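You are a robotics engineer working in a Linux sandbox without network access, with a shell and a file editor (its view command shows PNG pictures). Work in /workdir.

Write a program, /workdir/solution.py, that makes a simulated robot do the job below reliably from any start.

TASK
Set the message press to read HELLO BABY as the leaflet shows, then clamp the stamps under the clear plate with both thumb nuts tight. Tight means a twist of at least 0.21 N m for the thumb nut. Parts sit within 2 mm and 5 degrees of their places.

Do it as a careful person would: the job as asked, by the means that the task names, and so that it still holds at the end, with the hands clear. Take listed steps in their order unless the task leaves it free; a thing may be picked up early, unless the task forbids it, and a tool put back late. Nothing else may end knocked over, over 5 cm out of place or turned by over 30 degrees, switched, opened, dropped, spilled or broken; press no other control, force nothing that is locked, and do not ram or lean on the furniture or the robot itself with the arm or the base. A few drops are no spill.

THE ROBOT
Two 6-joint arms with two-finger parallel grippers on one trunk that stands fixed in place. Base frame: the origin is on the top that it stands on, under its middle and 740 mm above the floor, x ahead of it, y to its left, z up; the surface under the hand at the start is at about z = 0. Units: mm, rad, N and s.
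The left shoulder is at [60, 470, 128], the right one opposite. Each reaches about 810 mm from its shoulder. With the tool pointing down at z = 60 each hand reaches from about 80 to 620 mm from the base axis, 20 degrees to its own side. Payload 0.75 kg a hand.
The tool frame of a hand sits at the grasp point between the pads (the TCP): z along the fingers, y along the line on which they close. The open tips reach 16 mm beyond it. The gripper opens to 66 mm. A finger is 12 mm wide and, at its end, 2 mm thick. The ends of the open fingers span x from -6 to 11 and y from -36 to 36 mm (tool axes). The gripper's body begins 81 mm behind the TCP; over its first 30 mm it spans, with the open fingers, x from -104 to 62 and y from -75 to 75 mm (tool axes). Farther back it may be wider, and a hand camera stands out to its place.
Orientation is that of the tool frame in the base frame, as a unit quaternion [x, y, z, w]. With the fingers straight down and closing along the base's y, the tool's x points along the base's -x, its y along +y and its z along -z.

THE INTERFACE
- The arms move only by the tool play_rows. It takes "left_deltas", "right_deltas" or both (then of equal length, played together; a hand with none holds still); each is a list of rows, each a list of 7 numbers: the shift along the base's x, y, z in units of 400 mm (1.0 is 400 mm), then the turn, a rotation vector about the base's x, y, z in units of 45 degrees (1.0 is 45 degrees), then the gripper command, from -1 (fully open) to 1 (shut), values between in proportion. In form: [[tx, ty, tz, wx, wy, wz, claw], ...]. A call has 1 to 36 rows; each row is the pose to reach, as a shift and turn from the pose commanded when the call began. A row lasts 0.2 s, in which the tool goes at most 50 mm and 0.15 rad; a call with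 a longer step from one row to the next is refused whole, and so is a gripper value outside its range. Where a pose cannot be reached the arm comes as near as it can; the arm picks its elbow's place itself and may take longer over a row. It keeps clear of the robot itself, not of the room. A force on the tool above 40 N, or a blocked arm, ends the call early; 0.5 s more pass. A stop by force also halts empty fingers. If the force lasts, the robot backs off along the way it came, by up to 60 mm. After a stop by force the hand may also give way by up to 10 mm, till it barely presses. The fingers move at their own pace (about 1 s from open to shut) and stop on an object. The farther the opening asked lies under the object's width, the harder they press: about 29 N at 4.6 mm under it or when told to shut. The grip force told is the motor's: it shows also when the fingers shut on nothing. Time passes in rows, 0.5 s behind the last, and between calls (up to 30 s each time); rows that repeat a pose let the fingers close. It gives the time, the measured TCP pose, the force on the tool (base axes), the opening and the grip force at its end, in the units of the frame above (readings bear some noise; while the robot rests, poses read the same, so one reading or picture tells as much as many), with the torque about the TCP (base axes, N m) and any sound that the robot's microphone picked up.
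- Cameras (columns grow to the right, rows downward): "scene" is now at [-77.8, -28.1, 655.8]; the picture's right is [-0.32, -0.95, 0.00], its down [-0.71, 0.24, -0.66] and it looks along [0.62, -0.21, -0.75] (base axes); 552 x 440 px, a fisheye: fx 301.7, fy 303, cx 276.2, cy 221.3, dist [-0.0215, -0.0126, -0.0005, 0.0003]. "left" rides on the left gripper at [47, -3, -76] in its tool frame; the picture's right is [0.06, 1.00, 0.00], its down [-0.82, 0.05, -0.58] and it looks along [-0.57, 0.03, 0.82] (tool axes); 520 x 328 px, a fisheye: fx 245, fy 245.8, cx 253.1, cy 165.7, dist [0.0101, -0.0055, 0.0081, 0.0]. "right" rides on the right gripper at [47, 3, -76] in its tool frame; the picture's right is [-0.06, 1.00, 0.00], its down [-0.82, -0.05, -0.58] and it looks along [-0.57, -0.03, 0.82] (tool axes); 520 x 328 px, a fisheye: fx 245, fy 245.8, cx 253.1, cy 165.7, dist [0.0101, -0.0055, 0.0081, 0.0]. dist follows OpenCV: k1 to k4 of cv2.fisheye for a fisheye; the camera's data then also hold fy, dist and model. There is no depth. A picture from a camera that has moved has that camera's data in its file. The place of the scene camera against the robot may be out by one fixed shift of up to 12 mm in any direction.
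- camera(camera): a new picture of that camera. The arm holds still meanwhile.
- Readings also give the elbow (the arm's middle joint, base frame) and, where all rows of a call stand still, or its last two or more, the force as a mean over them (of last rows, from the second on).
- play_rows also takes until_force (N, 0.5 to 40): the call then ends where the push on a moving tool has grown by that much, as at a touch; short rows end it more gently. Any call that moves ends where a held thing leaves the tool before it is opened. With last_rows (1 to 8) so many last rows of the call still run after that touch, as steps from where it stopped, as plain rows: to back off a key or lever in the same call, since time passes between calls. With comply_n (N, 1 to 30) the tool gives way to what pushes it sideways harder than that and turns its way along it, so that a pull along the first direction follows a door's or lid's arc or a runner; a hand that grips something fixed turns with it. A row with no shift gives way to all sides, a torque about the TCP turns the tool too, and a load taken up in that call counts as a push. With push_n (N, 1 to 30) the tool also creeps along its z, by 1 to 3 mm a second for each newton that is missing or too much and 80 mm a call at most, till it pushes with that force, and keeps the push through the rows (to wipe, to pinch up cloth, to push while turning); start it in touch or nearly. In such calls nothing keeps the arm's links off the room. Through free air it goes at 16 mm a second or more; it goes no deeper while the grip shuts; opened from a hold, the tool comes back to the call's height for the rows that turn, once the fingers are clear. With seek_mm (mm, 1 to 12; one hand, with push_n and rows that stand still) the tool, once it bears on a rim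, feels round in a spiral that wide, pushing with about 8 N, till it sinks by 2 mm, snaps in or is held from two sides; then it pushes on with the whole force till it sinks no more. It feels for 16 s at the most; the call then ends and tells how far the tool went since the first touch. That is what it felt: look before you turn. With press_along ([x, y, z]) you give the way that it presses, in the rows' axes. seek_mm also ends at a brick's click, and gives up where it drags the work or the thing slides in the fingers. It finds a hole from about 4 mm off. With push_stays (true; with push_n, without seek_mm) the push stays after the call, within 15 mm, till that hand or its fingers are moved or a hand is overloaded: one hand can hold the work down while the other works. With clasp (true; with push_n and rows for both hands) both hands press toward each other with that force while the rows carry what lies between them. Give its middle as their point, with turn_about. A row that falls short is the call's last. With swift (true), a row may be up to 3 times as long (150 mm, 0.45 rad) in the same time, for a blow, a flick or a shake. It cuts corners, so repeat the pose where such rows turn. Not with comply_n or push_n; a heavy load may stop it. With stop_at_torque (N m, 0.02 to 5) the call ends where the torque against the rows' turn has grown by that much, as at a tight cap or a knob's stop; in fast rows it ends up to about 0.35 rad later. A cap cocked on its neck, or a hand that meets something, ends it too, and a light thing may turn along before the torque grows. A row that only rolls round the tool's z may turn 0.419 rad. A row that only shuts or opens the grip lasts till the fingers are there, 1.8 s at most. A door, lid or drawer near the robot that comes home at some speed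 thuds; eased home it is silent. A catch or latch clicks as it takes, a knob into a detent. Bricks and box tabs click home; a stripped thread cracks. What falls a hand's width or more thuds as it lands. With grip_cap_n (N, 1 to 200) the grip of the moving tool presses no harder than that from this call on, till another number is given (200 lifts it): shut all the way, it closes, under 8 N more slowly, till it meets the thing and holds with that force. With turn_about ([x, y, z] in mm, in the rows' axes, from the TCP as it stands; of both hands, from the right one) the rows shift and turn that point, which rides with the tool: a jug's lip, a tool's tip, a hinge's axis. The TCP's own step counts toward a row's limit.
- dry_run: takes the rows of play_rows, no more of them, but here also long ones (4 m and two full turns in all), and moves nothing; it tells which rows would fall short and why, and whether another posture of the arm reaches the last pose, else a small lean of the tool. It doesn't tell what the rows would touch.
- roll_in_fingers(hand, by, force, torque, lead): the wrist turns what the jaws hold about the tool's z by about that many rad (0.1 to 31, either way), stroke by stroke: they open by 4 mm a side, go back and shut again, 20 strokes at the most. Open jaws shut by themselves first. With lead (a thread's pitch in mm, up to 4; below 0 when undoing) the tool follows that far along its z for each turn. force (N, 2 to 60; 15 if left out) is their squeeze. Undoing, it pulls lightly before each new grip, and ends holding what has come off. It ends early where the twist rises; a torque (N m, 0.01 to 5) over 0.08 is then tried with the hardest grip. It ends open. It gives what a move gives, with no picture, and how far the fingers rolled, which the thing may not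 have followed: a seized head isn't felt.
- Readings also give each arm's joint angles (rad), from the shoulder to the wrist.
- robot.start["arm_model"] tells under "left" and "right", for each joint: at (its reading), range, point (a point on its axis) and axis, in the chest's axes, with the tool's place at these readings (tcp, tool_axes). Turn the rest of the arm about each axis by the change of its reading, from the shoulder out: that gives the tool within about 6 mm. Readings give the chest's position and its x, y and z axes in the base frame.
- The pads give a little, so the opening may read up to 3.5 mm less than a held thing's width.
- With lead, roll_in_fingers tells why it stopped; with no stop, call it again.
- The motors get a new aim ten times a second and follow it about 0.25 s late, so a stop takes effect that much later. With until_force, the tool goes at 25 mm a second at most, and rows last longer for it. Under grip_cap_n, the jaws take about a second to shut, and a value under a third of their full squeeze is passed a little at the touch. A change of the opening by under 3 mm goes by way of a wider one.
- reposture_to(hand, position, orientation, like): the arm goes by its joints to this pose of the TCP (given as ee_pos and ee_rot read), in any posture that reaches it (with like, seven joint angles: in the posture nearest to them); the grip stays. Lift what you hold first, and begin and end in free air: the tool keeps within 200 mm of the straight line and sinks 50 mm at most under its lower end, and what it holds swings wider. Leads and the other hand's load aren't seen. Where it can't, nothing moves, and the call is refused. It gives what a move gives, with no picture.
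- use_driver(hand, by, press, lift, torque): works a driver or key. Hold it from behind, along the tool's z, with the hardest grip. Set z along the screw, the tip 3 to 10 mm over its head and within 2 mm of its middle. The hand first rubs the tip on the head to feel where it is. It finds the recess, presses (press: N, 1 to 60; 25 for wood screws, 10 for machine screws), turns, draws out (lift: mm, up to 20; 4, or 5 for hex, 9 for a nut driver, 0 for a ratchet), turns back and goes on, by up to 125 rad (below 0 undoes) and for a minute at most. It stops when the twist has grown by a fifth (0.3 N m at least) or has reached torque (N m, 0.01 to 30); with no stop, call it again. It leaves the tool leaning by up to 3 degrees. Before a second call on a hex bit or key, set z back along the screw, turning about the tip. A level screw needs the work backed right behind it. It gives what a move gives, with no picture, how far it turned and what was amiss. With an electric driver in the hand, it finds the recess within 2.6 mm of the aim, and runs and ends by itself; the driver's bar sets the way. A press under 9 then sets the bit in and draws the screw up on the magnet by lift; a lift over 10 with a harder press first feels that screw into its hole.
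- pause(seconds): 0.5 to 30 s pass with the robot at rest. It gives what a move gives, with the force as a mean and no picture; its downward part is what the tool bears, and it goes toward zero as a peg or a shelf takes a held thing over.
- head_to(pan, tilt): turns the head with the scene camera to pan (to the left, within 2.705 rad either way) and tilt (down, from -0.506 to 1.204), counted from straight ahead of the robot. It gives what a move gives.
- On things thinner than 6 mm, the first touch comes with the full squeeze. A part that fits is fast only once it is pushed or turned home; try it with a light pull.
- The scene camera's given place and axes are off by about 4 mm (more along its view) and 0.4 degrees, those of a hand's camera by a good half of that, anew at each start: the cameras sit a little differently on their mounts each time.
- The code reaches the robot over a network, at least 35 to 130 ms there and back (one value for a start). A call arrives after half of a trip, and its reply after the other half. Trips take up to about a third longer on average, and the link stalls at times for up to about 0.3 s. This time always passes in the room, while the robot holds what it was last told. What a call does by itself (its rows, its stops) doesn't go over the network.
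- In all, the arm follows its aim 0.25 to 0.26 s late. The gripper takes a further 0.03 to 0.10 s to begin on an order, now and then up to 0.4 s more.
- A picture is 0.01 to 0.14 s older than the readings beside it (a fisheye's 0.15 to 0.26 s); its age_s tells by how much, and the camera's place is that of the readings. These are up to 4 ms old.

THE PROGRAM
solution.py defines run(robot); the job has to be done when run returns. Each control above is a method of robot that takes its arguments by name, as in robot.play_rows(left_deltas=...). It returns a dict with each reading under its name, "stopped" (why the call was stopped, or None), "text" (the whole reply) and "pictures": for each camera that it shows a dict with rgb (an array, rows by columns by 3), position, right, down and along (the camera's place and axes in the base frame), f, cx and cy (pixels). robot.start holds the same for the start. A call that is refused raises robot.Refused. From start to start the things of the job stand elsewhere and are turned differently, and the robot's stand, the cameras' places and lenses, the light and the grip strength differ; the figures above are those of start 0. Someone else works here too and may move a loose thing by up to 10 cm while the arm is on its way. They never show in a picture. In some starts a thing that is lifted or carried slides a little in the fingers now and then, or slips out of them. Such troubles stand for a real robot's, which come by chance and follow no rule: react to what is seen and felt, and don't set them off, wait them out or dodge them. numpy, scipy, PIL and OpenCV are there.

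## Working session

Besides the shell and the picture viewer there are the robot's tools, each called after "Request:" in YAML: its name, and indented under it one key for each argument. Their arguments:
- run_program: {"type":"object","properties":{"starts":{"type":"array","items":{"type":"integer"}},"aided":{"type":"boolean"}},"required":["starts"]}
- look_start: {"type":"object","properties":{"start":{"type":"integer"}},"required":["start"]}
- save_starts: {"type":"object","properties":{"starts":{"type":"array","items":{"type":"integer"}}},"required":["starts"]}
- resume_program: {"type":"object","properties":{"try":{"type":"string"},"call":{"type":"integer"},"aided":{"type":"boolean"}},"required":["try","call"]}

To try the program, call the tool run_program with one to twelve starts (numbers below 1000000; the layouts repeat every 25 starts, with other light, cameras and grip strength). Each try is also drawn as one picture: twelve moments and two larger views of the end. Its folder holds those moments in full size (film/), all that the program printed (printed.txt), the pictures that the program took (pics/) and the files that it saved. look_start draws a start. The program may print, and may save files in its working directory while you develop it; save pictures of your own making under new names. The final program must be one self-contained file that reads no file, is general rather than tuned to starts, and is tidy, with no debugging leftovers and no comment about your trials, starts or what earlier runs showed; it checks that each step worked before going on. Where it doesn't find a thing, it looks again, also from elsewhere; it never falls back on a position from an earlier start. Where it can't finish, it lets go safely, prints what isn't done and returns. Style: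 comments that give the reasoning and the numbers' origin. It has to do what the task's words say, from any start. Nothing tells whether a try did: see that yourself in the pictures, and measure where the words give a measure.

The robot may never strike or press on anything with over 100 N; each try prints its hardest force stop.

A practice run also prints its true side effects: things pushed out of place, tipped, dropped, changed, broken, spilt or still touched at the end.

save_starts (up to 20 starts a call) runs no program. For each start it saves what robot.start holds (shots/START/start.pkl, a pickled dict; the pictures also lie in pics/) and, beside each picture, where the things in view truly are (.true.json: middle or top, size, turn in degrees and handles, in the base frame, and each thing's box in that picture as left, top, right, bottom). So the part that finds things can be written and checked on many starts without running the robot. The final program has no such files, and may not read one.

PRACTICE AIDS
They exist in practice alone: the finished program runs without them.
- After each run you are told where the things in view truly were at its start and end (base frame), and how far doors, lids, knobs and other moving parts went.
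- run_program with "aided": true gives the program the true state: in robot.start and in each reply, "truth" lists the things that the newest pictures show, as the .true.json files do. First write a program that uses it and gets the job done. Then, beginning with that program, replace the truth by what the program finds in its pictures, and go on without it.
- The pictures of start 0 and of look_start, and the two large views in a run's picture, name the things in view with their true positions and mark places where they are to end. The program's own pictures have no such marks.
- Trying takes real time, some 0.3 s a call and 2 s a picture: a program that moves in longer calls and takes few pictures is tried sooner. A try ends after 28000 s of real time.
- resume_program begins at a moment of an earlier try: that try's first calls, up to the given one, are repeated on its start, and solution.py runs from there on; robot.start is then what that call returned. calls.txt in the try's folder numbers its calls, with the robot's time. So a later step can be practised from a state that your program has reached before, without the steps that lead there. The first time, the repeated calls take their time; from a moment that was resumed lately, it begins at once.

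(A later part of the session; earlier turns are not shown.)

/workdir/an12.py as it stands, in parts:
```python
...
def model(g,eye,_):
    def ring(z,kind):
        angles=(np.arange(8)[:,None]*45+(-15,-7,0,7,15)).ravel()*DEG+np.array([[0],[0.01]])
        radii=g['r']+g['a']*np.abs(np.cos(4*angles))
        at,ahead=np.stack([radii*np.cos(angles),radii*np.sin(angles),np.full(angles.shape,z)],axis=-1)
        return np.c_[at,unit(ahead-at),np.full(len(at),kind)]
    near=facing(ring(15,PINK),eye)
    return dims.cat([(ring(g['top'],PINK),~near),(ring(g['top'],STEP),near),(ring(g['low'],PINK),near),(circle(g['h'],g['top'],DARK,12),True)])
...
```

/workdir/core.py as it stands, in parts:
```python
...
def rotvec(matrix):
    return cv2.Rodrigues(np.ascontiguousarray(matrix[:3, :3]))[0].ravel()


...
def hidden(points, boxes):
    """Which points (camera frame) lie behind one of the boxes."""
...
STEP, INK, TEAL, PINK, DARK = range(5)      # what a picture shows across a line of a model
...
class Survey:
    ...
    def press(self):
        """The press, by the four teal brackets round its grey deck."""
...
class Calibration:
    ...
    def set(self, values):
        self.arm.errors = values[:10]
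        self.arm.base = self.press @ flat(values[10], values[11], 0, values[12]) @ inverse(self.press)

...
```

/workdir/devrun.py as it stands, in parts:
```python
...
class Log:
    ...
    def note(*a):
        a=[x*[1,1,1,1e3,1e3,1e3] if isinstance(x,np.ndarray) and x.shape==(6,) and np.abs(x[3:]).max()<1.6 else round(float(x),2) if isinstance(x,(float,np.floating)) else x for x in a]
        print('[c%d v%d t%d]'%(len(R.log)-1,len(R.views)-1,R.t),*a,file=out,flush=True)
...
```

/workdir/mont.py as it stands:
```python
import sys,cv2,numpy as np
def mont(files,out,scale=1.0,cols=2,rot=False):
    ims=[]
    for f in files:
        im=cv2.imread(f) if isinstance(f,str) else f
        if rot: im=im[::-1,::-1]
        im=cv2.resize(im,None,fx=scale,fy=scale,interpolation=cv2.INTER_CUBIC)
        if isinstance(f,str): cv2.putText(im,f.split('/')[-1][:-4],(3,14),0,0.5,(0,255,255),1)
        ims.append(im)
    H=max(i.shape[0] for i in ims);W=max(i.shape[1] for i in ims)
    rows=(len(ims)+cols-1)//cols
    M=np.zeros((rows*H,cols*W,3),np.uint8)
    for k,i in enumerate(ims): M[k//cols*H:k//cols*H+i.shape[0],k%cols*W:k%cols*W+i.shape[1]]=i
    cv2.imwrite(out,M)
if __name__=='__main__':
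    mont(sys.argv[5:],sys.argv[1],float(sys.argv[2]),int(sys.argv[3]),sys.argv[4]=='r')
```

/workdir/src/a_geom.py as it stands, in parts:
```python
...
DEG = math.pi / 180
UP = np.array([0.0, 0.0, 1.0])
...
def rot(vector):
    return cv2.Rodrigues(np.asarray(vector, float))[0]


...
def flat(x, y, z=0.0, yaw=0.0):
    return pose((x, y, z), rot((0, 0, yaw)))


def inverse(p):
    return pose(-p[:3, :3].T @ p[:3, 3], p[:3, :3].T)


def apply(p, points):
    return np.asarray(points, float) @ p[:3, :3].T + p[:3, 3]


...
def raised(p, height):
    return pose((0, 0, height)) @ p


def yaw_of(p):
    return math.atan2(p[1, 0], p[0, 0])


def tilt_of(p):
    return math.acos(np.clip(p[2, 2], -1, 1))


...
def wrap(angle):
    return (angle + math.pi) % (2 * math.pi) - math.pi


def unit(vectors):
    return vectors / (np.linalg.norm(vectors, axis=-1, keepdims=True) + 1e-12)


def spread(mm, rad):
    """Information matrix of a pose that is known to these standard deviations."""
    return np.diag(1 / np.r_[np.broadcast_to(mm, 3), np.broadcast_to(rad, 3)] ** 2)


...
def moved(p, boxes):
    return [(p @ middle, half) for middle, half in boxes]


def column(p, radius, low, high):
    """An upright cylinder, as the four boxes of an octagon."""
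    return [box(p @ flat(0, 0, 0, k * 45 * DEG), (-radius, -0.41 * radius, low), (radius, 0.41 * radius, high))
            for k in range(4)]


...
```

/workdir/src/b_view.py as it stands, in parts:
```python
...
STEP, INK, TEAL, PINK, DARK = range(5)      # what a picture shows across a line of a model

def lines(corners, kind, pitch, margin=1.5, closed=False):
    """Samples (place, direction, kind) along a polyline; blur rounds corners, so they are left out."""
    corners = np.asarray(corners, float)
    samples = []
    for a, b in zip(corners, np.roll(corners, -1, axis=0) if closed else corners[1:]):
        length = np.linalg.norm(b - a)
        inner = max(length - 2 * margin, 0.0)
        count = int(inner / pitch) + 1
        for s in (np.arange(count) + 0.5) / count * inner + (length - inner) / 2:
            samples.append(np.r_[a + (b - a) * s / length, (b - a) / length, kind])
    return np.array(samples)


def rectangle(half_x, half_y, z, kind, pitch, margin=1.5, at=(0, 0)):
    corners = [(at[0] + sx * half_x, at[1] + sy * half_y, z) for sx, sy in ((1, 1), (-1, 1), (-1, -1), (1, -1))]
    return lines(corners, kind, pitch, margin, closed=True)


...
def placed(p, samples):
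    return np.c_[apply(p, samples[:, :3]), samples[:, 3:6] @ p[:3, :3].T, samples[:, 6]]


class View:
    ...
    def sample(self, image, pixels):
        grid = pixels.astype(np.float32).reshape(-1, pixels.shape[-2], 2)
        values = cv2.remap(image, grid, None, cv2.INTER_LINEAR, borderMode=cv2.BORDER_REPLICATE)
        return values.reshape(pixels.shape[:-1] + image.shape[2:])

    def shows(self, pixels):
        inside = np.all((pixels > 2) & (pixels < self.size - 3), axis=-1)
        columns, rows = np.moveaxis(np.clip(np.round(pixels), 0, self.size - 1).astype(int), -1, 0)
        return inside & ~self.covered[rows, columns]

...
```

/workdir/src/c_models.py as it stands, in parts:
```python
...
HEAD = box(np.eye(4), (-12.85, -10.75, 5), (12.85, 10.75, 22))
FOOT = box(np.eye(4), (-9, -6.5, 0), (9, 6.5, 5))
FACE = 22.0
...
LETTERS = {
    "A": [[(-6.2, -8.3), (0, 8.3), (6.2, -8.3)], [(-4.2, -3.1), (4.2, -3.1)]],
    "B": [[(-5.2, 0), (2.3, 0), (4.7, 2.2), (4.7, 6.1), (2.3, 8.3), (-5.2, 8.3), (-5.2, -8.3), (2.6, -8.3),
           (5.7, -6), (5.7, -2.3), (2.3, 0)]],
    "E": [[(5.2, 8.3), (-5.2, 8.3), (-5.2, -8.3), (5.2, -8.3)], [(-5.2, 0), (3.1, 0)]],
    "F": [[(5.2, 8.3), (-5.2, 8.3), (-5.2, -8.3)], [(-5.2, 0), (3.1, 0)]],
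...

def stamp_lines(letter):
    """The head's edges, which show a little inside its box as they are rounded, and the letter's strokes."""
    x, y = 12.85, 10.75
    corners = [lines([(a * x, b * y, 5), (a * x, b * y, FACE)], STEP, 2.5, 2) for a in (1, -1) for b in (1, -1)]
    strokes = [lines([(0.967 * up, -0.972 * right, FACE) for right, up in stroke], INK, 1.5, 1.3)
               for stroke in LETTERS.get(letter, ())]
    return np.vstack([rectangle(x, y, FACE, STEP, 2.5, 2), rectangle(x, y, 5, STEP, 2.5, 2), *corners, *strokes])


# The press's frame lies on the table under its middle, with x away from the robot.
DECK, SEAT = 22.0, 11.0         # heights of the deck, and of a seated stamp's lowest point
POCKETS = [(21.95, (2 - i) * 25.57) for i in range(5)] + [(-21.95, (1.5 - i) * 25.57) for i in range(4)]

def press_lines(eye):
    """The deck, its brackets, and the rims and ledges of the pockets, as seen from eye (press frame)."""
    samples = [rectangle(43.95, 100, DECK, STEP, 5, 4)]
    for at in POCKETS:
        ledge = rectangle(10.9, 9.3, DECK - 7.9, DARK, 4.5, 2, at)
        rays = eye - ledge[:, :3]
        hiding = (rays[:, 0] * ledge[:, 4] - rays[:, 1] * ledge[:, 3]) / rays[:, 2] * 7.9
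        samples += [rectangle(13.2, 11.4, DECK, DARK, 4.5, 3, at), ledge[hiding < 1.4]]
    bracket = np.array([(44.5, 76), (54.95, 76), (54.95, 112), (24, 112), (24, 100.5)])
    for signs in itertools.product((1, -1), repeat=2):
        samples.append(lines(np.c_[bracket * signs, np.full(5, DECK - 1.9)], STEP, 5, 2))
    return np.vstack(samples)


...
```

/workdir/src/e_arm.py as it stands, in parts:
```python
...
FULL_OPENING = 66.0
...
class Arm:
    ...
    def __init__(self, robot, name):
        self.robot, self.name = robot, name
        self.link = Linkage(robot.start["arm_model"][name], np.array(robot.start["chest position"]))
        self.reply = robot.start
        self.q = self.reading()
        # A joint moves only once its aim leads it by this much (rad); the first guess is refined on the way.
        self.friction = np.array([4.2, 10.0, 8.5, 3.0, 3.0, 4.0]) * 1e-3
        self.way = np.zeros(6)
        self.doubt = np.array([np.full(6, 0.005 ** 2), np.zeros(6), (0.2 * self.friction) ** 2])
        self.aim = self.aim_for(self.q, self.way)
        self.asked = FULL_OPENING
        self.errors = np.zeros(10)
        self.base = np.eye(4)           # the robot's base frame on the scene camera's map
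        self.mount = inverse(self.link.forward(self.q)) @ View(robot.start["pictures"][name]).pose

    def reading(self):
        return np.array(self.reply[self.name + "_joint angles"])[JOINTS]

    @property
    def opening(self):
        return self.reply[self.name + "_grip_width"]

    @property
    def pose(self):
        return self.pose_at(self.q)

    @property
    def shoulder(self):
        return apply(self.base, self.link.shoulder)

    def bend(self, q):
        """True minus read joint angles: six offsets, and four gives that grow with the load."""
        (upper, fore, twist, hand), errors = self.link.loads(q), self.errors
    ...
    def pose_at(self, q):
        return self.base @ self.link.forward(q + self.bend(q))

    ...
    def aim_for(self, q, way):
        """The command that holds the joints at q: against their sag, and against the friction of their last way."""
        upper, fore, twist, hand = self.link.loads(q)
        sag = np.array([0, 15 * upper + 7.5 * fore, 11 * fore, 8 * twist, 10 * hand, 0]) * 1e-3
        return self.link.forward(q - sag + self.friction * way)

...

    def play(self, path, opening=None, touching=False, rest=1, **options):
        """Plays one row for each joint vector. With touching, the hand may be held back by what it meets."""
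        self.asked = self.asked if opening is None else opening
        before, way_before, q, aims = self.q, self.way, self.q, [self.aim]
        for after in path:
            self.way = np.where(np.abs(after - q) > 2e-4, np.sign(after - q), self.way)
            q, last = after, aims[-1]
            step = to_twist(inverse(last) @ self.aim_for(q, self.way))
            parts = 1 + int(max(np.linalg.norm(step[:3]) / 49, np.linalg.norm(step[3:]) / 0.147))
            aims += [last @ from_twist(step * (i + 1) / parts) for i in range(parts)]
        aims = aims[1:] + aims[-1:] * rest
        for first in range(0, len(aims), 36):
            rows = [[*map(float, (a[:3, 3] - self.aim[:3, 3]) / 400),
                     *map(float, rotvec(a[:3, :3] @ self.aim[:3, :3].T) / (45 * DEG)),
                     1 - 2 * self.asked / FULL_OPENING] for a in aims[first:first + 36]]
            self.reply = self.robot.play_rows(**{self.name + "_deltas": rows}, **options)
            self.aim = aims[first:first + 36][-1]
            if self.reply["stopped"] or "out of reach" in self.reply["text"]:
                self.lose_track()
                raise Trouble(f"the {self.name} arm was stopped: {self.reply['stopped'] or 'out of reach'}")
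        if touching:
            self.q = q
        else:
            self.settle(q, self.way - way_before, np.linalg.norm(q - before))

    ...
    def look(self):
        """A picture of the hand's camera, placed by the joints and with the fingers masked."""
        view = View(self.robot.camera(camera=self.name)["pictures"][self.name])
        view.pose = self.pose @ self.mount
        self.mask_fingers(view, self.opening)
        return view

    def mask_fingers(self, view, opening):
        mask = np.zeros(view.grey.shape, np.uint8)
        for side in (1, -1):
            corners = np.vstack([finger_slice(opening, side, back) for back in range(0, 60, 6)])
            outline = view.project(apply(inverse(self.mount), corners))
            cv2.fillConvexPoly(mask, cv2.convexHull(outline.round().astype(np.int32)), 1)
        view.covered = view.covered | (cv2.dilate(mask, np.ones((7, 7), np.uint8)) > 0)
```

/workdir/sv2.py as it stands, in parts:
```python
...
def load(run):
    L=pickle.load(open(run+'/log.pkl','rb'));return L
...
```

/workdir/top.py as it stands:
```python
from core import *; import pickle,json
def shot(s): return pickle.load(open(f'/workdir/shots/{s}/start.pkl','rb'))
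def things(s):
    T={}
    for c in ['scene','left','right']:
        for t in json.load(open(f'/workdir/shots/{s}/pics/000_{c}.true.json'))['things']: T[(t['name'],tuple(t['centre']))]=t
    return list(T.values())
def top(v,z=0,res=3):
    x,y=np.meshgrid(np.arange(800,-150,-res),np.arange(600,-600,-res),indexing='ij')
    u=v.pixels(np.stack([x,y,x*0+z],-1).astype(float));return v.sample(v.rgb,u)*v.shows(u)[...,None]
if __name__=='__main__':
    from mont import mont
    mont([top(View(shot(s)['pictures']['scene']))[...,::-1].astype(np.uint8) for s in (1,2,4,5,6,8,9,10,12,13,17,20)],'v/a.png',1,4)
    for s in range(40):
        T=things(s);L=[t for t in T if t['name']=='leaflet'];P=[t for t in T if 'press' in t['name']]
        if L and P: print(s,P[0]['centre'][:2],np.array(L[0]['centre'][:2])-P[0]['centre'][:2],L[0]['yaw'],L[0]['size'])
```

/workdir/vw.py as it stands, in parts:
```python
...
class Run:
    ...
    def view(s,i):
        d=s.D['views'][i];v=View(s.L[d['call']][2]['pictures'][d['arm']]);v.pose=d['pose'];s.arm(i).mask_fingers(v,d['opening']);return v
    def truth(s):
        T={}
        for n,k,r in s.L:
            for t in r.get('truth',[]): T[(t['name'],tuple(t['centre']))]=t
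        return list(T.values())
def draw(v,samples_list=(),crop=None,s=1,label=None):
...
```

View /workdir/v/a.png

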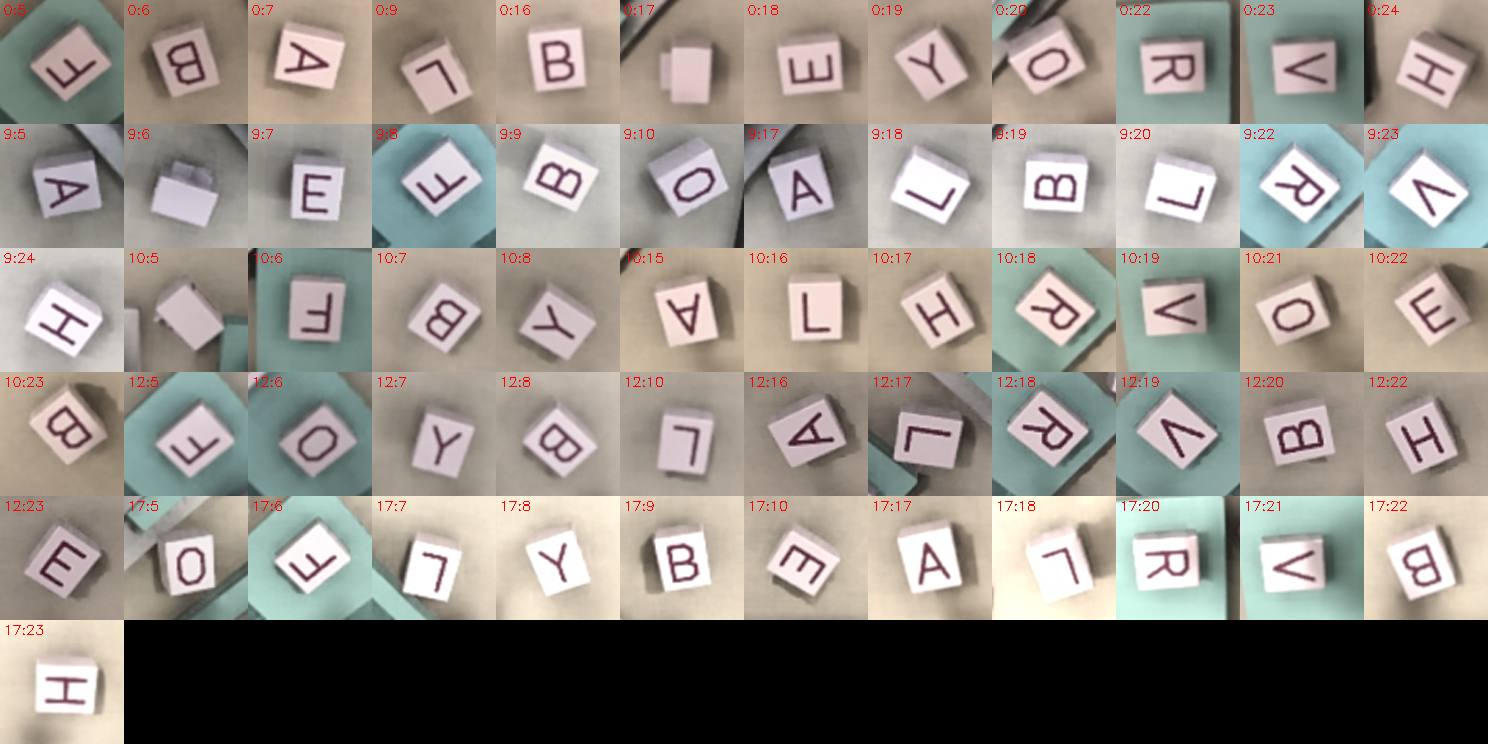

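```bash
cd /workdir && python - <<'E'
s=open('src/c_models.py').read()
a=s.index("def stamp_lines(");b=s.index("# The press's frame lies")
s=s[:a]+'''def strokes(letter):
    """A letter's strokes in the stamp's frame; they print 3 % smaller than drawn above."""
    return [np.array([(0.967 * up, -0.972 * right, FACE) for right, up in stroke]) for stroke in LETTERS.get(letter, ())]


def edges(block, pitch):
    middle, (x, y, z) = block
    uprights = [lines([(a * x, b * y, -z), (a * x, b * y, z)], STEP, pitch, 2) for a in (1, -1) for b in (1, -1)]
    return placed(middle, np.vstack([rectangle(x, y, side * z, STEP, pitch, 2) for side in (1, -1)] + uprights))


@functools.cache
def stamp_lines(letter, foot=False):
    """The head's edges and the letter's strokes; the foot shows only on a stamp that has tipped over."""
    parts = [edges(HEAD, 2.5)] + [lines(stroke, INK, 1.5, 1.3) for stroke in strokes(letter)]
    return np.vstack(parts + [edges(FOOT, 2)[edges(FOOT, 2)[:, 2] < 4.9]] * foot)


'''+s[b:]
open('src/c_models.py','w').write(s)
s=open('src/a_geom.py').read()
s=s.replace('''def column(p''','''def corners(boxes):
    signs = np.array(list(itertools.product((1, -1), repeat=3)))
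    return np.vstack([apply(middle, signs * half) for middle, half in boxes])


def column(p''')
s=s.replace("def lines(corners, kind","def lines(points, kind")
open('src/a_geom.py','w').write(s)
s=open('src/b_view.py').read()
s=s.replace("def lines(corners, kind","def lines(path, kind").replace("""    corners = np.asarray(corners, float)
    samples = []
    for a, b in zip(corners, np.roll(corners, -1, axis=0) if closed else corners[1:]):""","""    path = np.asarray(path, float)
    samples = []
    for a, b in zip(path, np.roll(path, -1, axis=0) if closed else path[1:]):""")
s=s.replace("""    corners = [(at[0] + sx""","""    path = [(at[0] + sx""").replace("return lines(corners, kind, pitch, margin, closed=True)","return lines(path, kind, pitch, margin, closed=True)")
open('src/b_view.py','w').write(s)
s=open('src/e_arm.py').read()
s=s.replace("corners = np.vstack([finger","points = np.vstack([finger").replace("apply(inverse(self.mount), corners)","apply(inverse(self.mount), points)")
open('src/e_arm.py','w').write(s)
E
cat > src/i_find.py <<'E'


# ------------------------------------------------------------------ things in a hand's picture (poses on the map)

GRAIN = 0.5         # mm a pixel of a straightened patch


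def straightened(view, p, half):
    """The picture's part on the plane z = 0 of p, out to half either way; x runs down the rows."""
    steps = np.arange(-half, half + GRAIN / 2, GRAIN)
    pixels = view.pixels(apply(p, np.stack(np.meshgrid(steps, steps, [0.0], indexing="ij"), axis=-1)[:, :, 0]))
    return view.sample(view.rgb, pixels), view.shows(pixels)


def inked(view, p, half):
    """Ink is a narrow line that is darker, above all in green, than what lies on both sides of it."""
    rgb, shown = straightened(view, p, half)
    red, green, blue = np.moveaxis(np.log(rgb + 8), -1, 0)
    dark = cv2.morphologyEx(green, cv2.MORPH_BLACKHAT, np.ones((9, 9), np.uint8))
    pink = cv2.GaussianBlur(red + blue - 2 * green, (0, 0), 1.5)
    return np.clip(dark, 0, 0.7) * np.clip((pink - np.median(pink[shown])) / 0.15 + 0.2, 0, 1) * shown if shown.any() else 0 * dark


@functools.cache
def letter_patch(letter, degrees):
    patch = np.zeros((8 * 49, 8 * 49), np.uint8)
    for stroke in strokes(letter):
        points = (stroke @ rot((0, 0, degrees * DEG)).T)[:, 1::-1] / GRAIN * 8 + 195.5
        cv2.polylines(patch, [points.round().astype(np.int32)], False, 255, 27)
    return cv2.GaussianBlur(cv2.resize(patch, (49, 49), interpolation=cv2.INTER_AREA).astype(np.float32), (0, 0), 1)


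def best_letter(view, face, reach, turns):
    """(likeness, letter, pose of the face) of the letter that is most like the ink within reach of face."""
    ink, best = inked(view, face, 12 + reach), (0.0, None, face)
    # A faint noise floor keeps blank patches from matching by chance.
    ink = (ink + 0.02 * (np.indices(ink.shape).sum(axis=0) % 2)).astype(np.float32)
    steps = np.arange(-reach, reach + GRAIN / 2, GRAIN)
    for letter, degrees in itertools.product(LETTERS, turns):
        scores = cv2.matchTemplate(ink, letter_patch(letter, degrees), cv2.TM_CCOEFF_NORMED)
        row, col = np.unravel_index(scores.argmax(), scores.shape)
        if scores[row, col] > best[0]:
            best = (float(scores[row, col]), letter, face @ flat(steps[row], steps[col], 0, degrees * DEG))
    return best


def fit_stamp(view, guess, letter, prior, reaches=(6, 2, 2), others=()):
    """Fits a stamp, with the prior's axes in the middle of its head. Gives its pose and the fit's quality."""
    middle = HEAD[0]
    samples = placed(inverse(middle), stamp_lines(letter, tilt_of(guess) > 0.8))
    fit = view.fit(samples, inverse(view.pose) @ guess @ middle, prior, reaches, moved(inverse(middle), [HEAD, FOOT]),
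                   moved(inverse(view.pose), others))
    return view.pose @ fit.pose @ inverse(middle), fit.quality


def face_shown(view, p):
    """The cosine of the angle under which the camera sees a stamp's face."""
    return float(unit(view.pose[:3, 3] - apply(p, (0, 0, FACE))) @ p[:3, 2])


def read_face(view, p):
    """(likeness, letter, pose) from the face of a stamp whose head has been fitted either way round."""
    likeness, letter, face = best_letter(view, p @ pose((0, 0, FACE)), 1.5, (0, 180))
    return likeness, letter, p if face[:3, 0] @ p[:3, 0] > 0 else p @ flat(0, 0, 0, math.pi)


def find_upright(view, place, reach):
    """(pose, letter) of a stamp that shows its letter within reach of place, or None."""
    likeness, letter, face = best_letter(view, flat(*place[:2], place[2] + FACE), reach, range(0, 360, 8))
    if likeness < 0.5:
        return None
    p = face @ pose((0, 0, -FACE))
    for _ in range(2):
        # A stamp may stand askew on the edge of something, but a level fit is surer where it does as well.
        level, askew = (fit_stamp(view, p, letter, spread((3, 3, 4), (tilt, tilt, 0.1)), reaches)
                        for tilt, reaches in ((0.015, (4, 2, 2)), (0.2, (6, 4, 2, 2))))
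        p, quality = askew if askew[1] > level[1] + 0.06 and tilt_of(askew[0]) > 0.08 else level
        before = letter
        likeness, letter, p = read_face(view, p)
        note("  upright", before, letter, likeness, level[1], askew[1], tilt_of(askew[0]) / DEG)  # DEV
        if letter == before and likeness > 0.7 and quality > 0.45:
            return p, letter
    return None


def pink_middle(view, place, reach, least):
    """The middle of the patch nearest to place that is pinker than its surroundings by least, or None."""
    half = reach + 30
    rgb, shown = straightened(view, pose(place), half)
    red, green, blue = np.moveaxis(np.log(cv2.GaussianBlur(rgb, (0, 0), 2) + 8), -1, 0)
    pink = red + blue - 2 * green
    if not shown.any():
        return None
    pink = np.clip(pink - np.median(pink[shown & (pink > np.percentile(pink[shown], 40))]), 0, 2 * least) * shown
    pink = cv2.GaussianBlur(pink, (0, 0), 7 / GRAIN)
    offsets = np.moveaxis(np.indices(pink.shape), 0, -1) * GRAIN - half
    peaks = offsets[(pink == ndimage.maximum_filter(pink, 21)) & (pink > 0.6 * least)]
    peaks = [peak for peak in peaks if np.hypot(*peak) < reach]
    return place + (*min(peaks, key=np.linalg.norm), 0) if peaks else None


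def resting(p, floor):
    """A stamp's pose, raised or lowered till its lowest corner is on the floor."""
    return raised(p, floor - corners(moved(p, [HEAD, FOOT]))[:, 2].min())


def find_tipped(view, place, reach):
    """(pose, letter or None) of a stamp that lies on a side or on its face near place, or None."""
    middle = pink_middle(view, place + 18 * UP, reach, 0.04)
    if middle is None:
        return None
    found = []
    for tip, yaws in (((90, 0, 0), 360), ((0, 90, 0), 360), ((180, 0, 0), 180)):
        for yaw in range(0, yaws, 15):
            p = flat(*middle[:2], 0, yaw * DEG) @ pose(axes=rot(np.array(tip) * DEG)) @ pose((0, 0, -12))
            p = resting(p, place[2])
            prior = spread(4, np.where(np.abs(p[2, :3]) > 0.5, 0.12, 0.015))
            p, quality = fit_stamp(view, p, None, prior, (7, 2))
            found.append((quality, p, prior))
    ranked = []
    for _, p, prior in sorted(found, key=lambda item: -item[0])[:8]:
        p, quality = fit_stamp(view, p, None, prior, (2, 2))
        likeness, letter, turned = read_face(view, p) if face_shown(view, p) > 0.25 else (0.4, None, p)
        # A face in view has to show a letter.
        ranked.append((quality + 0.4 * (likeness - 0.4), turned, letter if likeness > 0.7 else None))
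    ranked.sort(key=lambda item: -item[0])
    note("  tipped", [(round(s, 2), l, np.round(p[:3, 2], 1).tolist()) for s, p, l in ranked[:4]])  # DEV
    return ranked[0][1:] if ranked[0][0] > 0.45 else None


def fit_round(view, guess, model, prior, reaches=(6, 2, 2), start=None):
    """Fits a nut or the plate, whose outlines depend on where the camera is. Gives the pose and the quality."""
    guess, start = (None if p is None else inverse(view.pose) @ p for p in (guess, start))
    fit = view.fit(model(inverse(guess if start is None else start)[:3, 3]), guess, prior, reaches, start=start)
    return view.pose @ fit.pose, fit.quality


def find_nut(view, place, reach):
    middle = pink_middle(view, place + 12 * UP, reach, 0.3)
    if middle is None:
        return None
    p, quality = max((fit_round(view, flat(*middle[:2], place[2], yaw * DEG), nut_lines, spread(3, (0.015, 0.015, 0.15)),
                                (8, 4, 2, 2)) for yaw in (0, 15, 30)), key=lambda found: found[1])
    note("  nut", quality)  # DEV
    return p if quality > 0.55 else None


def find_plate(view, guess):
    p, quality = fit_round(view, guess, plate_lines, spread((7, 7, 4), (0.015, 0.015, 0.05)), (18, 8, 4, 2, 2))
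    note("  plate", quality)  # DEV
    return p if quality > 0.55 else None
E
./build.sh; cat > an21.py <<'E'
from vw import *; import time
from top import things
buf=[];core.note=lambda *a:buf.append(' '.join(str(round(x,2) if isinstance(x,float) else x) for x in a))
E=[]
for d in sys.argv[1:]:
    R=Run(d);T=R.truth()+things(int(d.split('start')[1])%25);tp=np.array([t for t in T if 'letter r' in t['name']][0]['centre'][:2])-(17,-187)
    for i,k,p in R.D['tags']:
        if p[0,3]>700: continue
        v=R.view(i);buf.clear();t0=time.time();letter=None;c=p[:2,3]-R.press[:2,3]+tp
        t=min(T,key=lambda t:np.hypot(*(t['centre'][:2]-c)))
        if k=='stamp':
            r=find_upright(v,p[:3,3],16) or find_tipped(v,p[:3,3],16)
            if r: P,letter=r;C=apply(P,(0,0,11))
            else: P=None
        elif k=='nut': P=find_nut(v,p[:3,3],20);C=None if P is None else apply(P,(0,0,7.5))
        else: P=find_plate(v,p);C=None if P is None else apply(P,(0,0,17.5))
        if P is None: print(d,i,'MISS',t['name'],buf);continue
        e=C-np.r_[R.press[:2,3]-tp,0]-t['centre'];dy=wrap(yaw_of(P)-(t['yaw']+90)*DEG)/DEG
        if letter in('H','O') or k=='plate': dy=(dy+90)%180-90
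        if k=='nut': dy=(dy+22.5)%45-22.5
        ok=k!='stamp' or (letter or '?').lower()==t['name'][7] and abs(dy)<4 and abs(tilt_of(P)/DEG-t['tilt'])<4
        E.append(np.r_[e,dy*ok])
        if not ok or k!='stamp' or t['tilt'] or float(buf[-1].split()[3])<.85 or float(buf[-1].split()[4])<.7: print(d[9:],i,'ok' if ok else 'BAD',t['name'],t['tilt'],t['yaw'],e,round(dy,1),round(tilt_of(P)/DEG),'%.1fs'%(time.time()-t0),buf)
E=np.array(E);print(E.mean(0),E.std(0),np.abs(E).max(0))
E
python an21.py 012_start0 012_start9 012_start10 012_start12 012_start17
```

```text
0 5 BAD letter f stamp 0 -90.0 [ 2.82  4.7  -2.72] -2.3 14 0.5s ['  upright F F 0.97 0.68 0.9 13.54']
0 8 ok clamp plate 0 -10.0 [ 1.31  2.01 -2.77] -0.4 1 0.1s ['  plate 0.95']
0 17 BAD letter l stamp 90 56.0 [ 0.16  0.13 -0.43] -15.7 91 1.6s ['  upright L Y 0.01 0.37 0.41 7.09', '  upright Y F 0.01 0.48 0.55 12.06', '  tipped [(0.85, None, [0.8, 0.6, -0.0]), (0.83, None, [0.8, 0.6, -0.0]), (0.83, None, [0.8, 0.6, -0.0]), (0.78, None, [-0.8, -0.6, 0.0])]']
0 19 BAD letter y stamp 0 75.0 [ 2.67 -1.22 -1.61] 1.1 13 0.3s ['  upright Y Y 0.98 0.72 0.87 12.91']
0 20 ok letter o stamp 13 -19.0 [-0.86  0.17 -0.09] -0.6 11 0.3s ['  upright O O 0.98 0.63 0.84 11.49']
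0 21 ok thumb nut 0 -52.0 [ 1.93 -0.15  1.05] -1.8 1 0.1s ['  nut 0.83']
0 25 ok thumb nut 0 123.0 [2.17 0.08 1.92] 1.5 1 0.1s ['  nut 0.86']
9 6 BAD letter y stamp 90 22.0 [-0.74  2.21 -5.19] 8.3 89 1.7s ['  upright A Y 0.52 0.28 0.35 14.82', '  upright Y Y 0.51 0.33 0.35 9.74', '  tipped [(0.75, None, [0.9, 0.5, 0.0]), (0.74, None, [0.9, 0.5, 0.0]), (0.74, None, [0.9, 0.5, 0.0]), (0.7, None, [-0.9, -0.5, 0.0])]']
9 8 BAD letter f stamp 0 -90.0 [-1.68  1.18 -1.26] -0.5 12 0.3s ['  upright F F 0.97 0.7 0.94 11.62']
9 11 ok clamp plate 0 -58.0 [-5.18  2.04 -2.18] -0.2 1 0.1s ['  plate 0.95']
9 21 ok thumb nut 0 -90.0 [0.63 1.26 0.3 ] 0.8 0 0.1s ['  nut 0.94']
9 22 BAD letter r stamp 0 -90.0 [ 1.82 -1.45 -1.02] 1.8 13 0.2s ['  upright R R 0.95 0.77 0.89 12.6']
9 23 BAD letter v stamp 0 -90.0 [ 3.15 -2.09 -1.56] 1.5 14 0.2s ['  upright V V 0.96 0.76 0.9 14.12']
9 25 ok thumb nut 0 135.0 [0.71 1.54 0.74] -0.2 0 0.1s ['  nut 0.93']
10 5 BAD letter l stamp 90 -55.0 [ 1.14  1.   -1.92] -171.3 90 1.7s ['  upright L L 0.41 0.24 0.4 17.91', '  upright L L 0.43 0.4 0.4 18.8', '  tipped [(0.7, None, [-0.7, 0.7, -0.0]), (0.69, None, [-0.7, 0.7, -0.0]), (0.69, None, [-0.7, 0.7, -0.0]), (0.57, None, [-0.7, 0.7, -0.0])]']
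10 6 BAD letter f stamp 0 -90.0 [ 2.49  1.02 -1.05] 0.1 6 0.3s ['  upright F F 0.98 0.84 0.92 5.75']
10 7 BAD letter b stamp 0 -124.0 [ 3.99  2.03 -2.87] -0.7 13 0.3s ['  upright B B 0.96 0.76 0.86 13.22']
10 8 BAD letter y stamp 0 -166.0 [ 4.98  3.29 -2.21] 1.3 16 0.3s ['  upright Y Y 0.97 0.78 0.91 15.73']
10 9 ok clamp plate 0 -108.0 [ 0.38 -1.26  1.  ] 0.5 1 0.1s ['  plate 0.94']
10 18 BAD letter r stamp 0 -90.0 [ 3.75 -1.39 -1.59] 1.2 13 0.3s ['  upright R R 0.95 0.69 0.86 12.9']
10 20 ok thumb nut 0 -78.0 [ 2.18 -2.72 -0.71] -0.3 1 0.1s ['  nut 0.89']
10 24 ok thumb nut 0 68.0 [3.55 5.53 1.2 ] -0.3 0 0.1s ['  nut 0.81']
12 5 BAD letter f stamp 0 -90.0 [ 2.53  4.13 -1.41] -0.7 15 0.3s ['  upright F F 0.97 0.76 0.93 14.96']
12 6 BAD letter o stamp 0 -90.0 [ 3.18  4.01 -1.63] -0.5 14 0.3s ['  upright O O 0.94 0.62 0.85 13.93']
12 8 BAD letter b stamp 0 3.0 [ 3.95  4.03 -2.37] 1.9 14 0.3s ['  upright B B 0.97 0.8 0.91 14.06']
12 9 ok clamp plate 0 98.0 [ 1.39 -0.87  0.86] -0.4 1 0.1s ['  plate 0.91']
12 18 BAD letter r stamp 0 -90.0 [ 1.07 -2.34 -2.38] 0.7 11 0.2s ['  upright R R 0.95 0.68 0.93 11.42']
12 19 BAD letter v stamp 0 -90.0 [ 1.9  -2.04 -3.5 ] 0.2 12 0.2s ['  upright V V 0.96 0.82 0.92 12.08']
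12 21 ok thumb nut 0 91.0 [ 0.61 -1.71  0.01] 0.6 1 0.1s ['  nut 0.9']
12 24 ok thumb nut 0 -74.0 [-0.4   1.41 -0.04] -0.4 0 0.1s ['  nut 0.91']
17 5 ok letter o stamp 17 142.0 [ 0.88  0.49 -0.8 ] 1.0 17 0.2s ['  upright O O 0.98 0.76 0.85 17.19']
17 6 BAD letter f stamp 0 -90.0 [ 1.9   2.7  -1.91] -0.2 14 0.2s ['  upright F F 0.96 0.76 0.94 14.14']
17 10 BAD letter e stamp 0 -30.0 [ 1.19  0.11 -0.89] 1.5 5 0.2s ['  upright E E 0.97 0.85 0.91 4.83']
17 11 ok clamp plate 0 -90.0 [-1.06 -1.37  1.64] -0.1 0 0.1s ['  plate 0.91']
17 19 ok thumb nut 0 59.0 [0.82 2.27 1.53] 1.0 1 0.1s ['  nut 0.8']
17 24 ok thumb nut 0 -161.0 [-0.03  2.15  0.65] -0.4 1 0.1s ['  nut 0.84']
[ 0.97  0.59 -0.53  0.05] [1.86 2.06 1.46 0.63] [5.18 5.81 5.19 1.82]
```

```bash
cd /workdir && cat > an22.py <<'E'
from vw import *
ims=[]
for d,i in(('012_start12',5),('012_start0',19),('012_start10',8),('012_start0',20),('012_start17',5)):
    R=Run(d);p=[t for t in R.D['tags'] if t[0]==i][0][2];v=R.view(i)
    lk,letter,face=best_letter(v,flat(*p[:2,3],22),16,range(0,360,8));P=face@pose((0,0,-22));u=v.pixels(face[:3,3]);col=[draw(v,crop=(u,34),s=4)]
    for tilt,reaches in((0.015,(4,2,2)),(0.2,(6,4,2,2))):
        Q,q=fit_stamp(v,P,letter,spread((3,3,4),(tilt,tilt,.1)),reaches);g=inverse(v.pose)@Q;S=placed(g,stamp_lines(letter));S=S[~hidden(S[:,:3],moved(g,[HEAD]))]
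        col.append(draw(v,[(S,(0,255,0))],crop=(u,34),s=4,label='%.2f %.0f view %.0f'%(q,tilt_of(Q)/DEG,np.degrees(np.arccos(face_shown(v,Q))))))
    ims.append(np.vstack(col))
mont(ims,'v/a.png',1,5)
E
python an22.py
```

```text
(no output)
```

View /workdir/v/a.png

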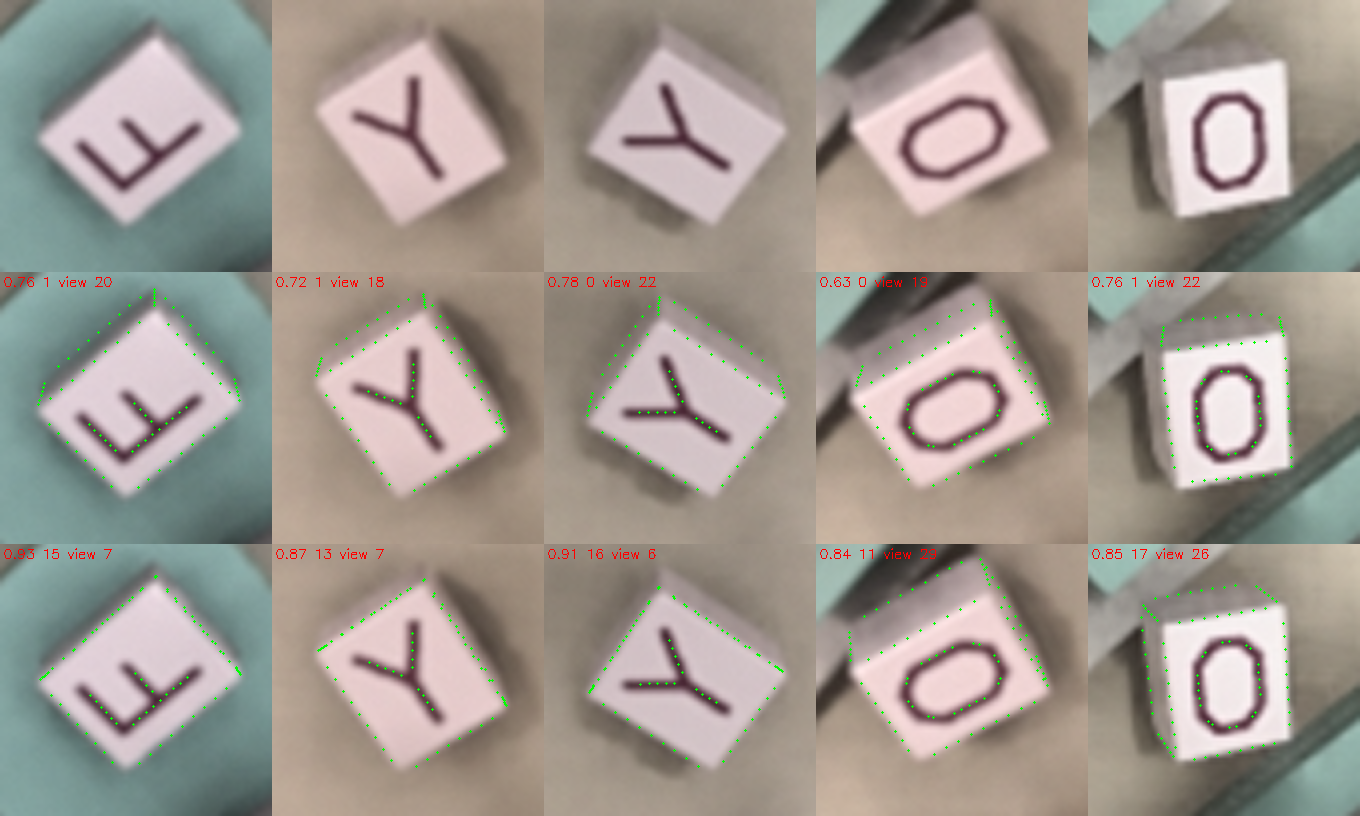

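```bash
cd /workdir && python - <<'E'
s=open('src/i_find.py').read()
a=s.index("def fit_stamp(");b=s.index("def face_shown(")
s=s[:a]+'''def fit_stamp(view, guess, letter, prior, reaches=(6, 2, 2)):
    """Fits a stamp, with the prior's axes in the middle of its head. Gives its pose and the fit's quality."""
    middle = HEAD[0]
    samples = placed(inverse(middle), stamp_lines(letter, tilt_of(guess) > 0.6))
    fit = view.fit(samples, inverse(view.pose) @ guess @ middle, prior, reaches, moved(inverse(middle), [HEAD, FOOT]))
    return view.pose @ fit.pose @ inverse(middle), fit.quality


def fit_askew(view, guess, letter, tight, loose):
    """Fits a stamp with a tight prior on its lean, and with a loose one, which has to do clearly better.

    Seen from straight above, the faint lower edges fold onto the strong upper ones; that proves nothing.
    """
    plain, askew = fit_stamp(view, guess, letter, tight), fit_stamp(view, guess, letter, loose, (8, 4, 2, 2))
    leans = np.linalg.norm(rotvec(inverse(plain[0]) @ askew[0])) > 6 * DEG
    return askew if leans and askew[1] > plain[1] + 0.06 and face_shown(view, askew[0]) < math.cos(14 * DEG) else plain


'''+s[b:]
a=s.index("        # A stamp may stand askew");b=s.index("        if letter == before")
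s=s[:a]+'''        # It may stand askew on the edge of something.
        p, quality = fit_askew(view, p, letter, *(spread((3, 3, 4), (lean, lean, 0.1)) for lean in (0.015, 0.2)))
        before = letter
        likeness, letter, p = read_face(view, p)
        note("  upright", before, letter, likeness, quality, tilt_of(p) / DEG)  # DEV
'''+s[b:]
s=s.replace('''def resting(p, floor):
    """A stamp's pose, raised or lowered till its lowest corner is on the floor."""
    return raised(p, floor - corners(moved(p, [HEAD, FOOT]))[:, 2].min())
''','''def resting(p, body, floor):
    """The pose, raised or lowered till the body's lowest corner is on the floor."""
    return raised(p, floor - corners(moved(p, body))[:, 2].min())
''').replace("p = resting(p, place[2])","p = resting(p, [HEAD, FOOT], place[2])")
open('src/i_find.py','w').write(s)

s=open('src/c_models.py').read()
a=s.index("def press_lines(");b=s.index("    bracket = np.array(")
s=s[:a]+'''def press_lines(eye, letters=""):
    """The deck, its brackets, the letters set so far and the other pockets, as seen from eye (press frame)."""
    samples = [rectangle(43.95, 100, DECK, STEP, 5, 4)]
    for at, letter in zip(POCKETS, letters):
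        face = stamp_lines(letter)[stamp_lines(letter)[:, 2] > FACE - 0.1]
        samples.append(placed(flat(*at, SEAT), face[::2]))
    for at in POCKETS[len(letters):]:
        ledge = rectangle(10.9, 9.3, DECK - 7.9, DARK, 4.5, 2, at)
        rays = eye - ledge[:, :3]
        hiding = (rays[:, 0] * ledge[:, 4] - rays[:, 1] * ledge[:, 3]) / rays[:, 2] * 7.9
        samples += [rectangle(13.2, 11.4, DECK, DARK, 4.5, 3, at), ledge[hiding < 1.4]]
'''+s[b:]
open('src/c_models.py','w').write(s)

s=open('src/e_arm.py').read()
a=s.index("        for first in range(0, len(aims), 36):");b=s.index("            self.aim = aims[first:first + 36][-1]")
s=s[:a]+'''        for first in range(0, len(aims), 36):
            self.reply = self.robot.play_rows(**self.rows(aims[first:first + 36]), **options)
'''+s[b:]
s=s.replace('''    def play(self, path''','''    def rows(self, aims):
        return {self.name + "_deltas": [[*map(float, (a[:3, 3] - self.aim[:3, 3]) / 400),
                                         *map(float, rotvec(a[:3, :3] @ self.aim[:3, :3].T) / (45 * DEG)),
                                         1 - 2 * self.asked / FULL_OPENING] for a in aims]}

    def may_follow(self, path):
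        """Whether the robot, which keeps clear of itself by its own measure, would follow this joint path."""
        aims = [self.aim_for(q, 0) for q in path[::-1][::1 + len(path) // 30][::-1]]
        return "fall short" not in self.robot.dry_run(**self.rows(aims))["text"]

    def play(self, path''')
s=s.replace('''        if touching:
            self.q = q
''','''        self.touching = touching
        if touching:
            self.q = q
''').replace('''        self.asked = FULL_OPENING
        self.errors''','''        self.asked, self.touching = FULL_OPENING, False
        self.errors''')
s=s.replace('''        view.pose = self.pose @ self.mount
''','''        view.pose = self.pose_at(self.reading() if self.touching else self.q) @ self.mount
''')
s=s.replace('''    @property
    def shoulder(self):''','''    @property
    def held_up(self):
        """How far the hand stays above where it was sent, in mm."""
        return self.pose_at(self.reading())[2, 3] - self.pose[2, 3]

    @property
    def shoulder(self):''')
open('src/e_arm.py','w').write(s)
E
grep -h -o "dry_run.\{0,10\}" runs/010_start7/calls.txt | head -2; grep -h "^0 (200\|^90 (0" runs/010_start7/printed.txt | cut -c1-900; python - <<'E'
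import pickle
L=pickle.load(open('/workdir/runs/010_start7/log.pkl','rb'))
print(set(r['text'][:150] for n,k,r in L if n=='dry_run'))
E
```

```text
dry_run
dry_run
0 (200, -12, 25) (20, -12, 25) ["right hand would fall short: row 14, 15, 16, 17, 18, 19 (row 14: the arm would meet the robot's body; short by 4.0 mm and 0.0 rad; no clear posture reaches the last pose from here)"]
90 (0, -200, 25) (0, -20, 25) ["right hand would fall short: row 9, 10, 11, 12, 13, 14, 15, 16, 17, 18, 19 (row 9: the arm would meet the robot's body; short by 12.0 mm and 0.0 rad; no clear posture reaches the last pose from here)"]
{"right hand would fall short: row 9, 10, 11, 12, 13, 14, 15, 16, 17, 18, 19 (row 9: the arm would meet the robot's body; short by 12.0 mm and 0.0 rad; ", "right hand would fall short: row 12, 13, 14, 15, 16, 17, 18, 19 (row 12: the arm would meet the robot's body; short by 13.0 mm and 0.0 rad; no clear p", "right hand would fall short: row 15, 16, 17, 18, 19 (row 15: the arm would meet the robot's body; short by 13.0 mm and 0.0 rad; no clear posture reach", "right hand would fall short: row 10, 11, 12, 13, 14, 15, 16, 17, 18, 19 (row 10: the arm would meet the robot's body; short by 8.0 mm and 0.0 rad; no ", "right hand would fall short: row 10, 11, 12, 13, 14, 15, 16, 17, 18, 19 (row 10: the arm would meet the robot's body; short by 5.0 mm and 0.0 rad; no ", "right hand would fall short: row 15, 16, 17, 18, 19 (row 15: the arm would meet the robot's body; short by 12.0 mm and 0.0 rad; no clear posture reach", "right hand would fall short: row 8, 9, 10, 11, 12, 13, 14, 15, 16, 17, 18, 19 (row 8: the arm would meet the robot's body; short by 7.0 mm and 0.0 rad", "right hand would fall short: row 11, 12, 13, 14, 15, 16, 17, 18, 19 (row 11: the arm would meet the robot's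 body; short by 4.0 mm and 0.0 rad; no clea", "right hand would fall short: row 14, 15, 16, 17, 18, 19 (row 14: the arm would meet the robot's body; short by 4.0 mm and 0.0 rad; no clear posture re", "right hand would fall short: row 4, 5, 6, 7, 8, 9, 10, 11, 12, 13, 14, 15, 16, 17, 18, 19 (row 4: the arm would meet the robot's body; short by 8.0 mm"}
```

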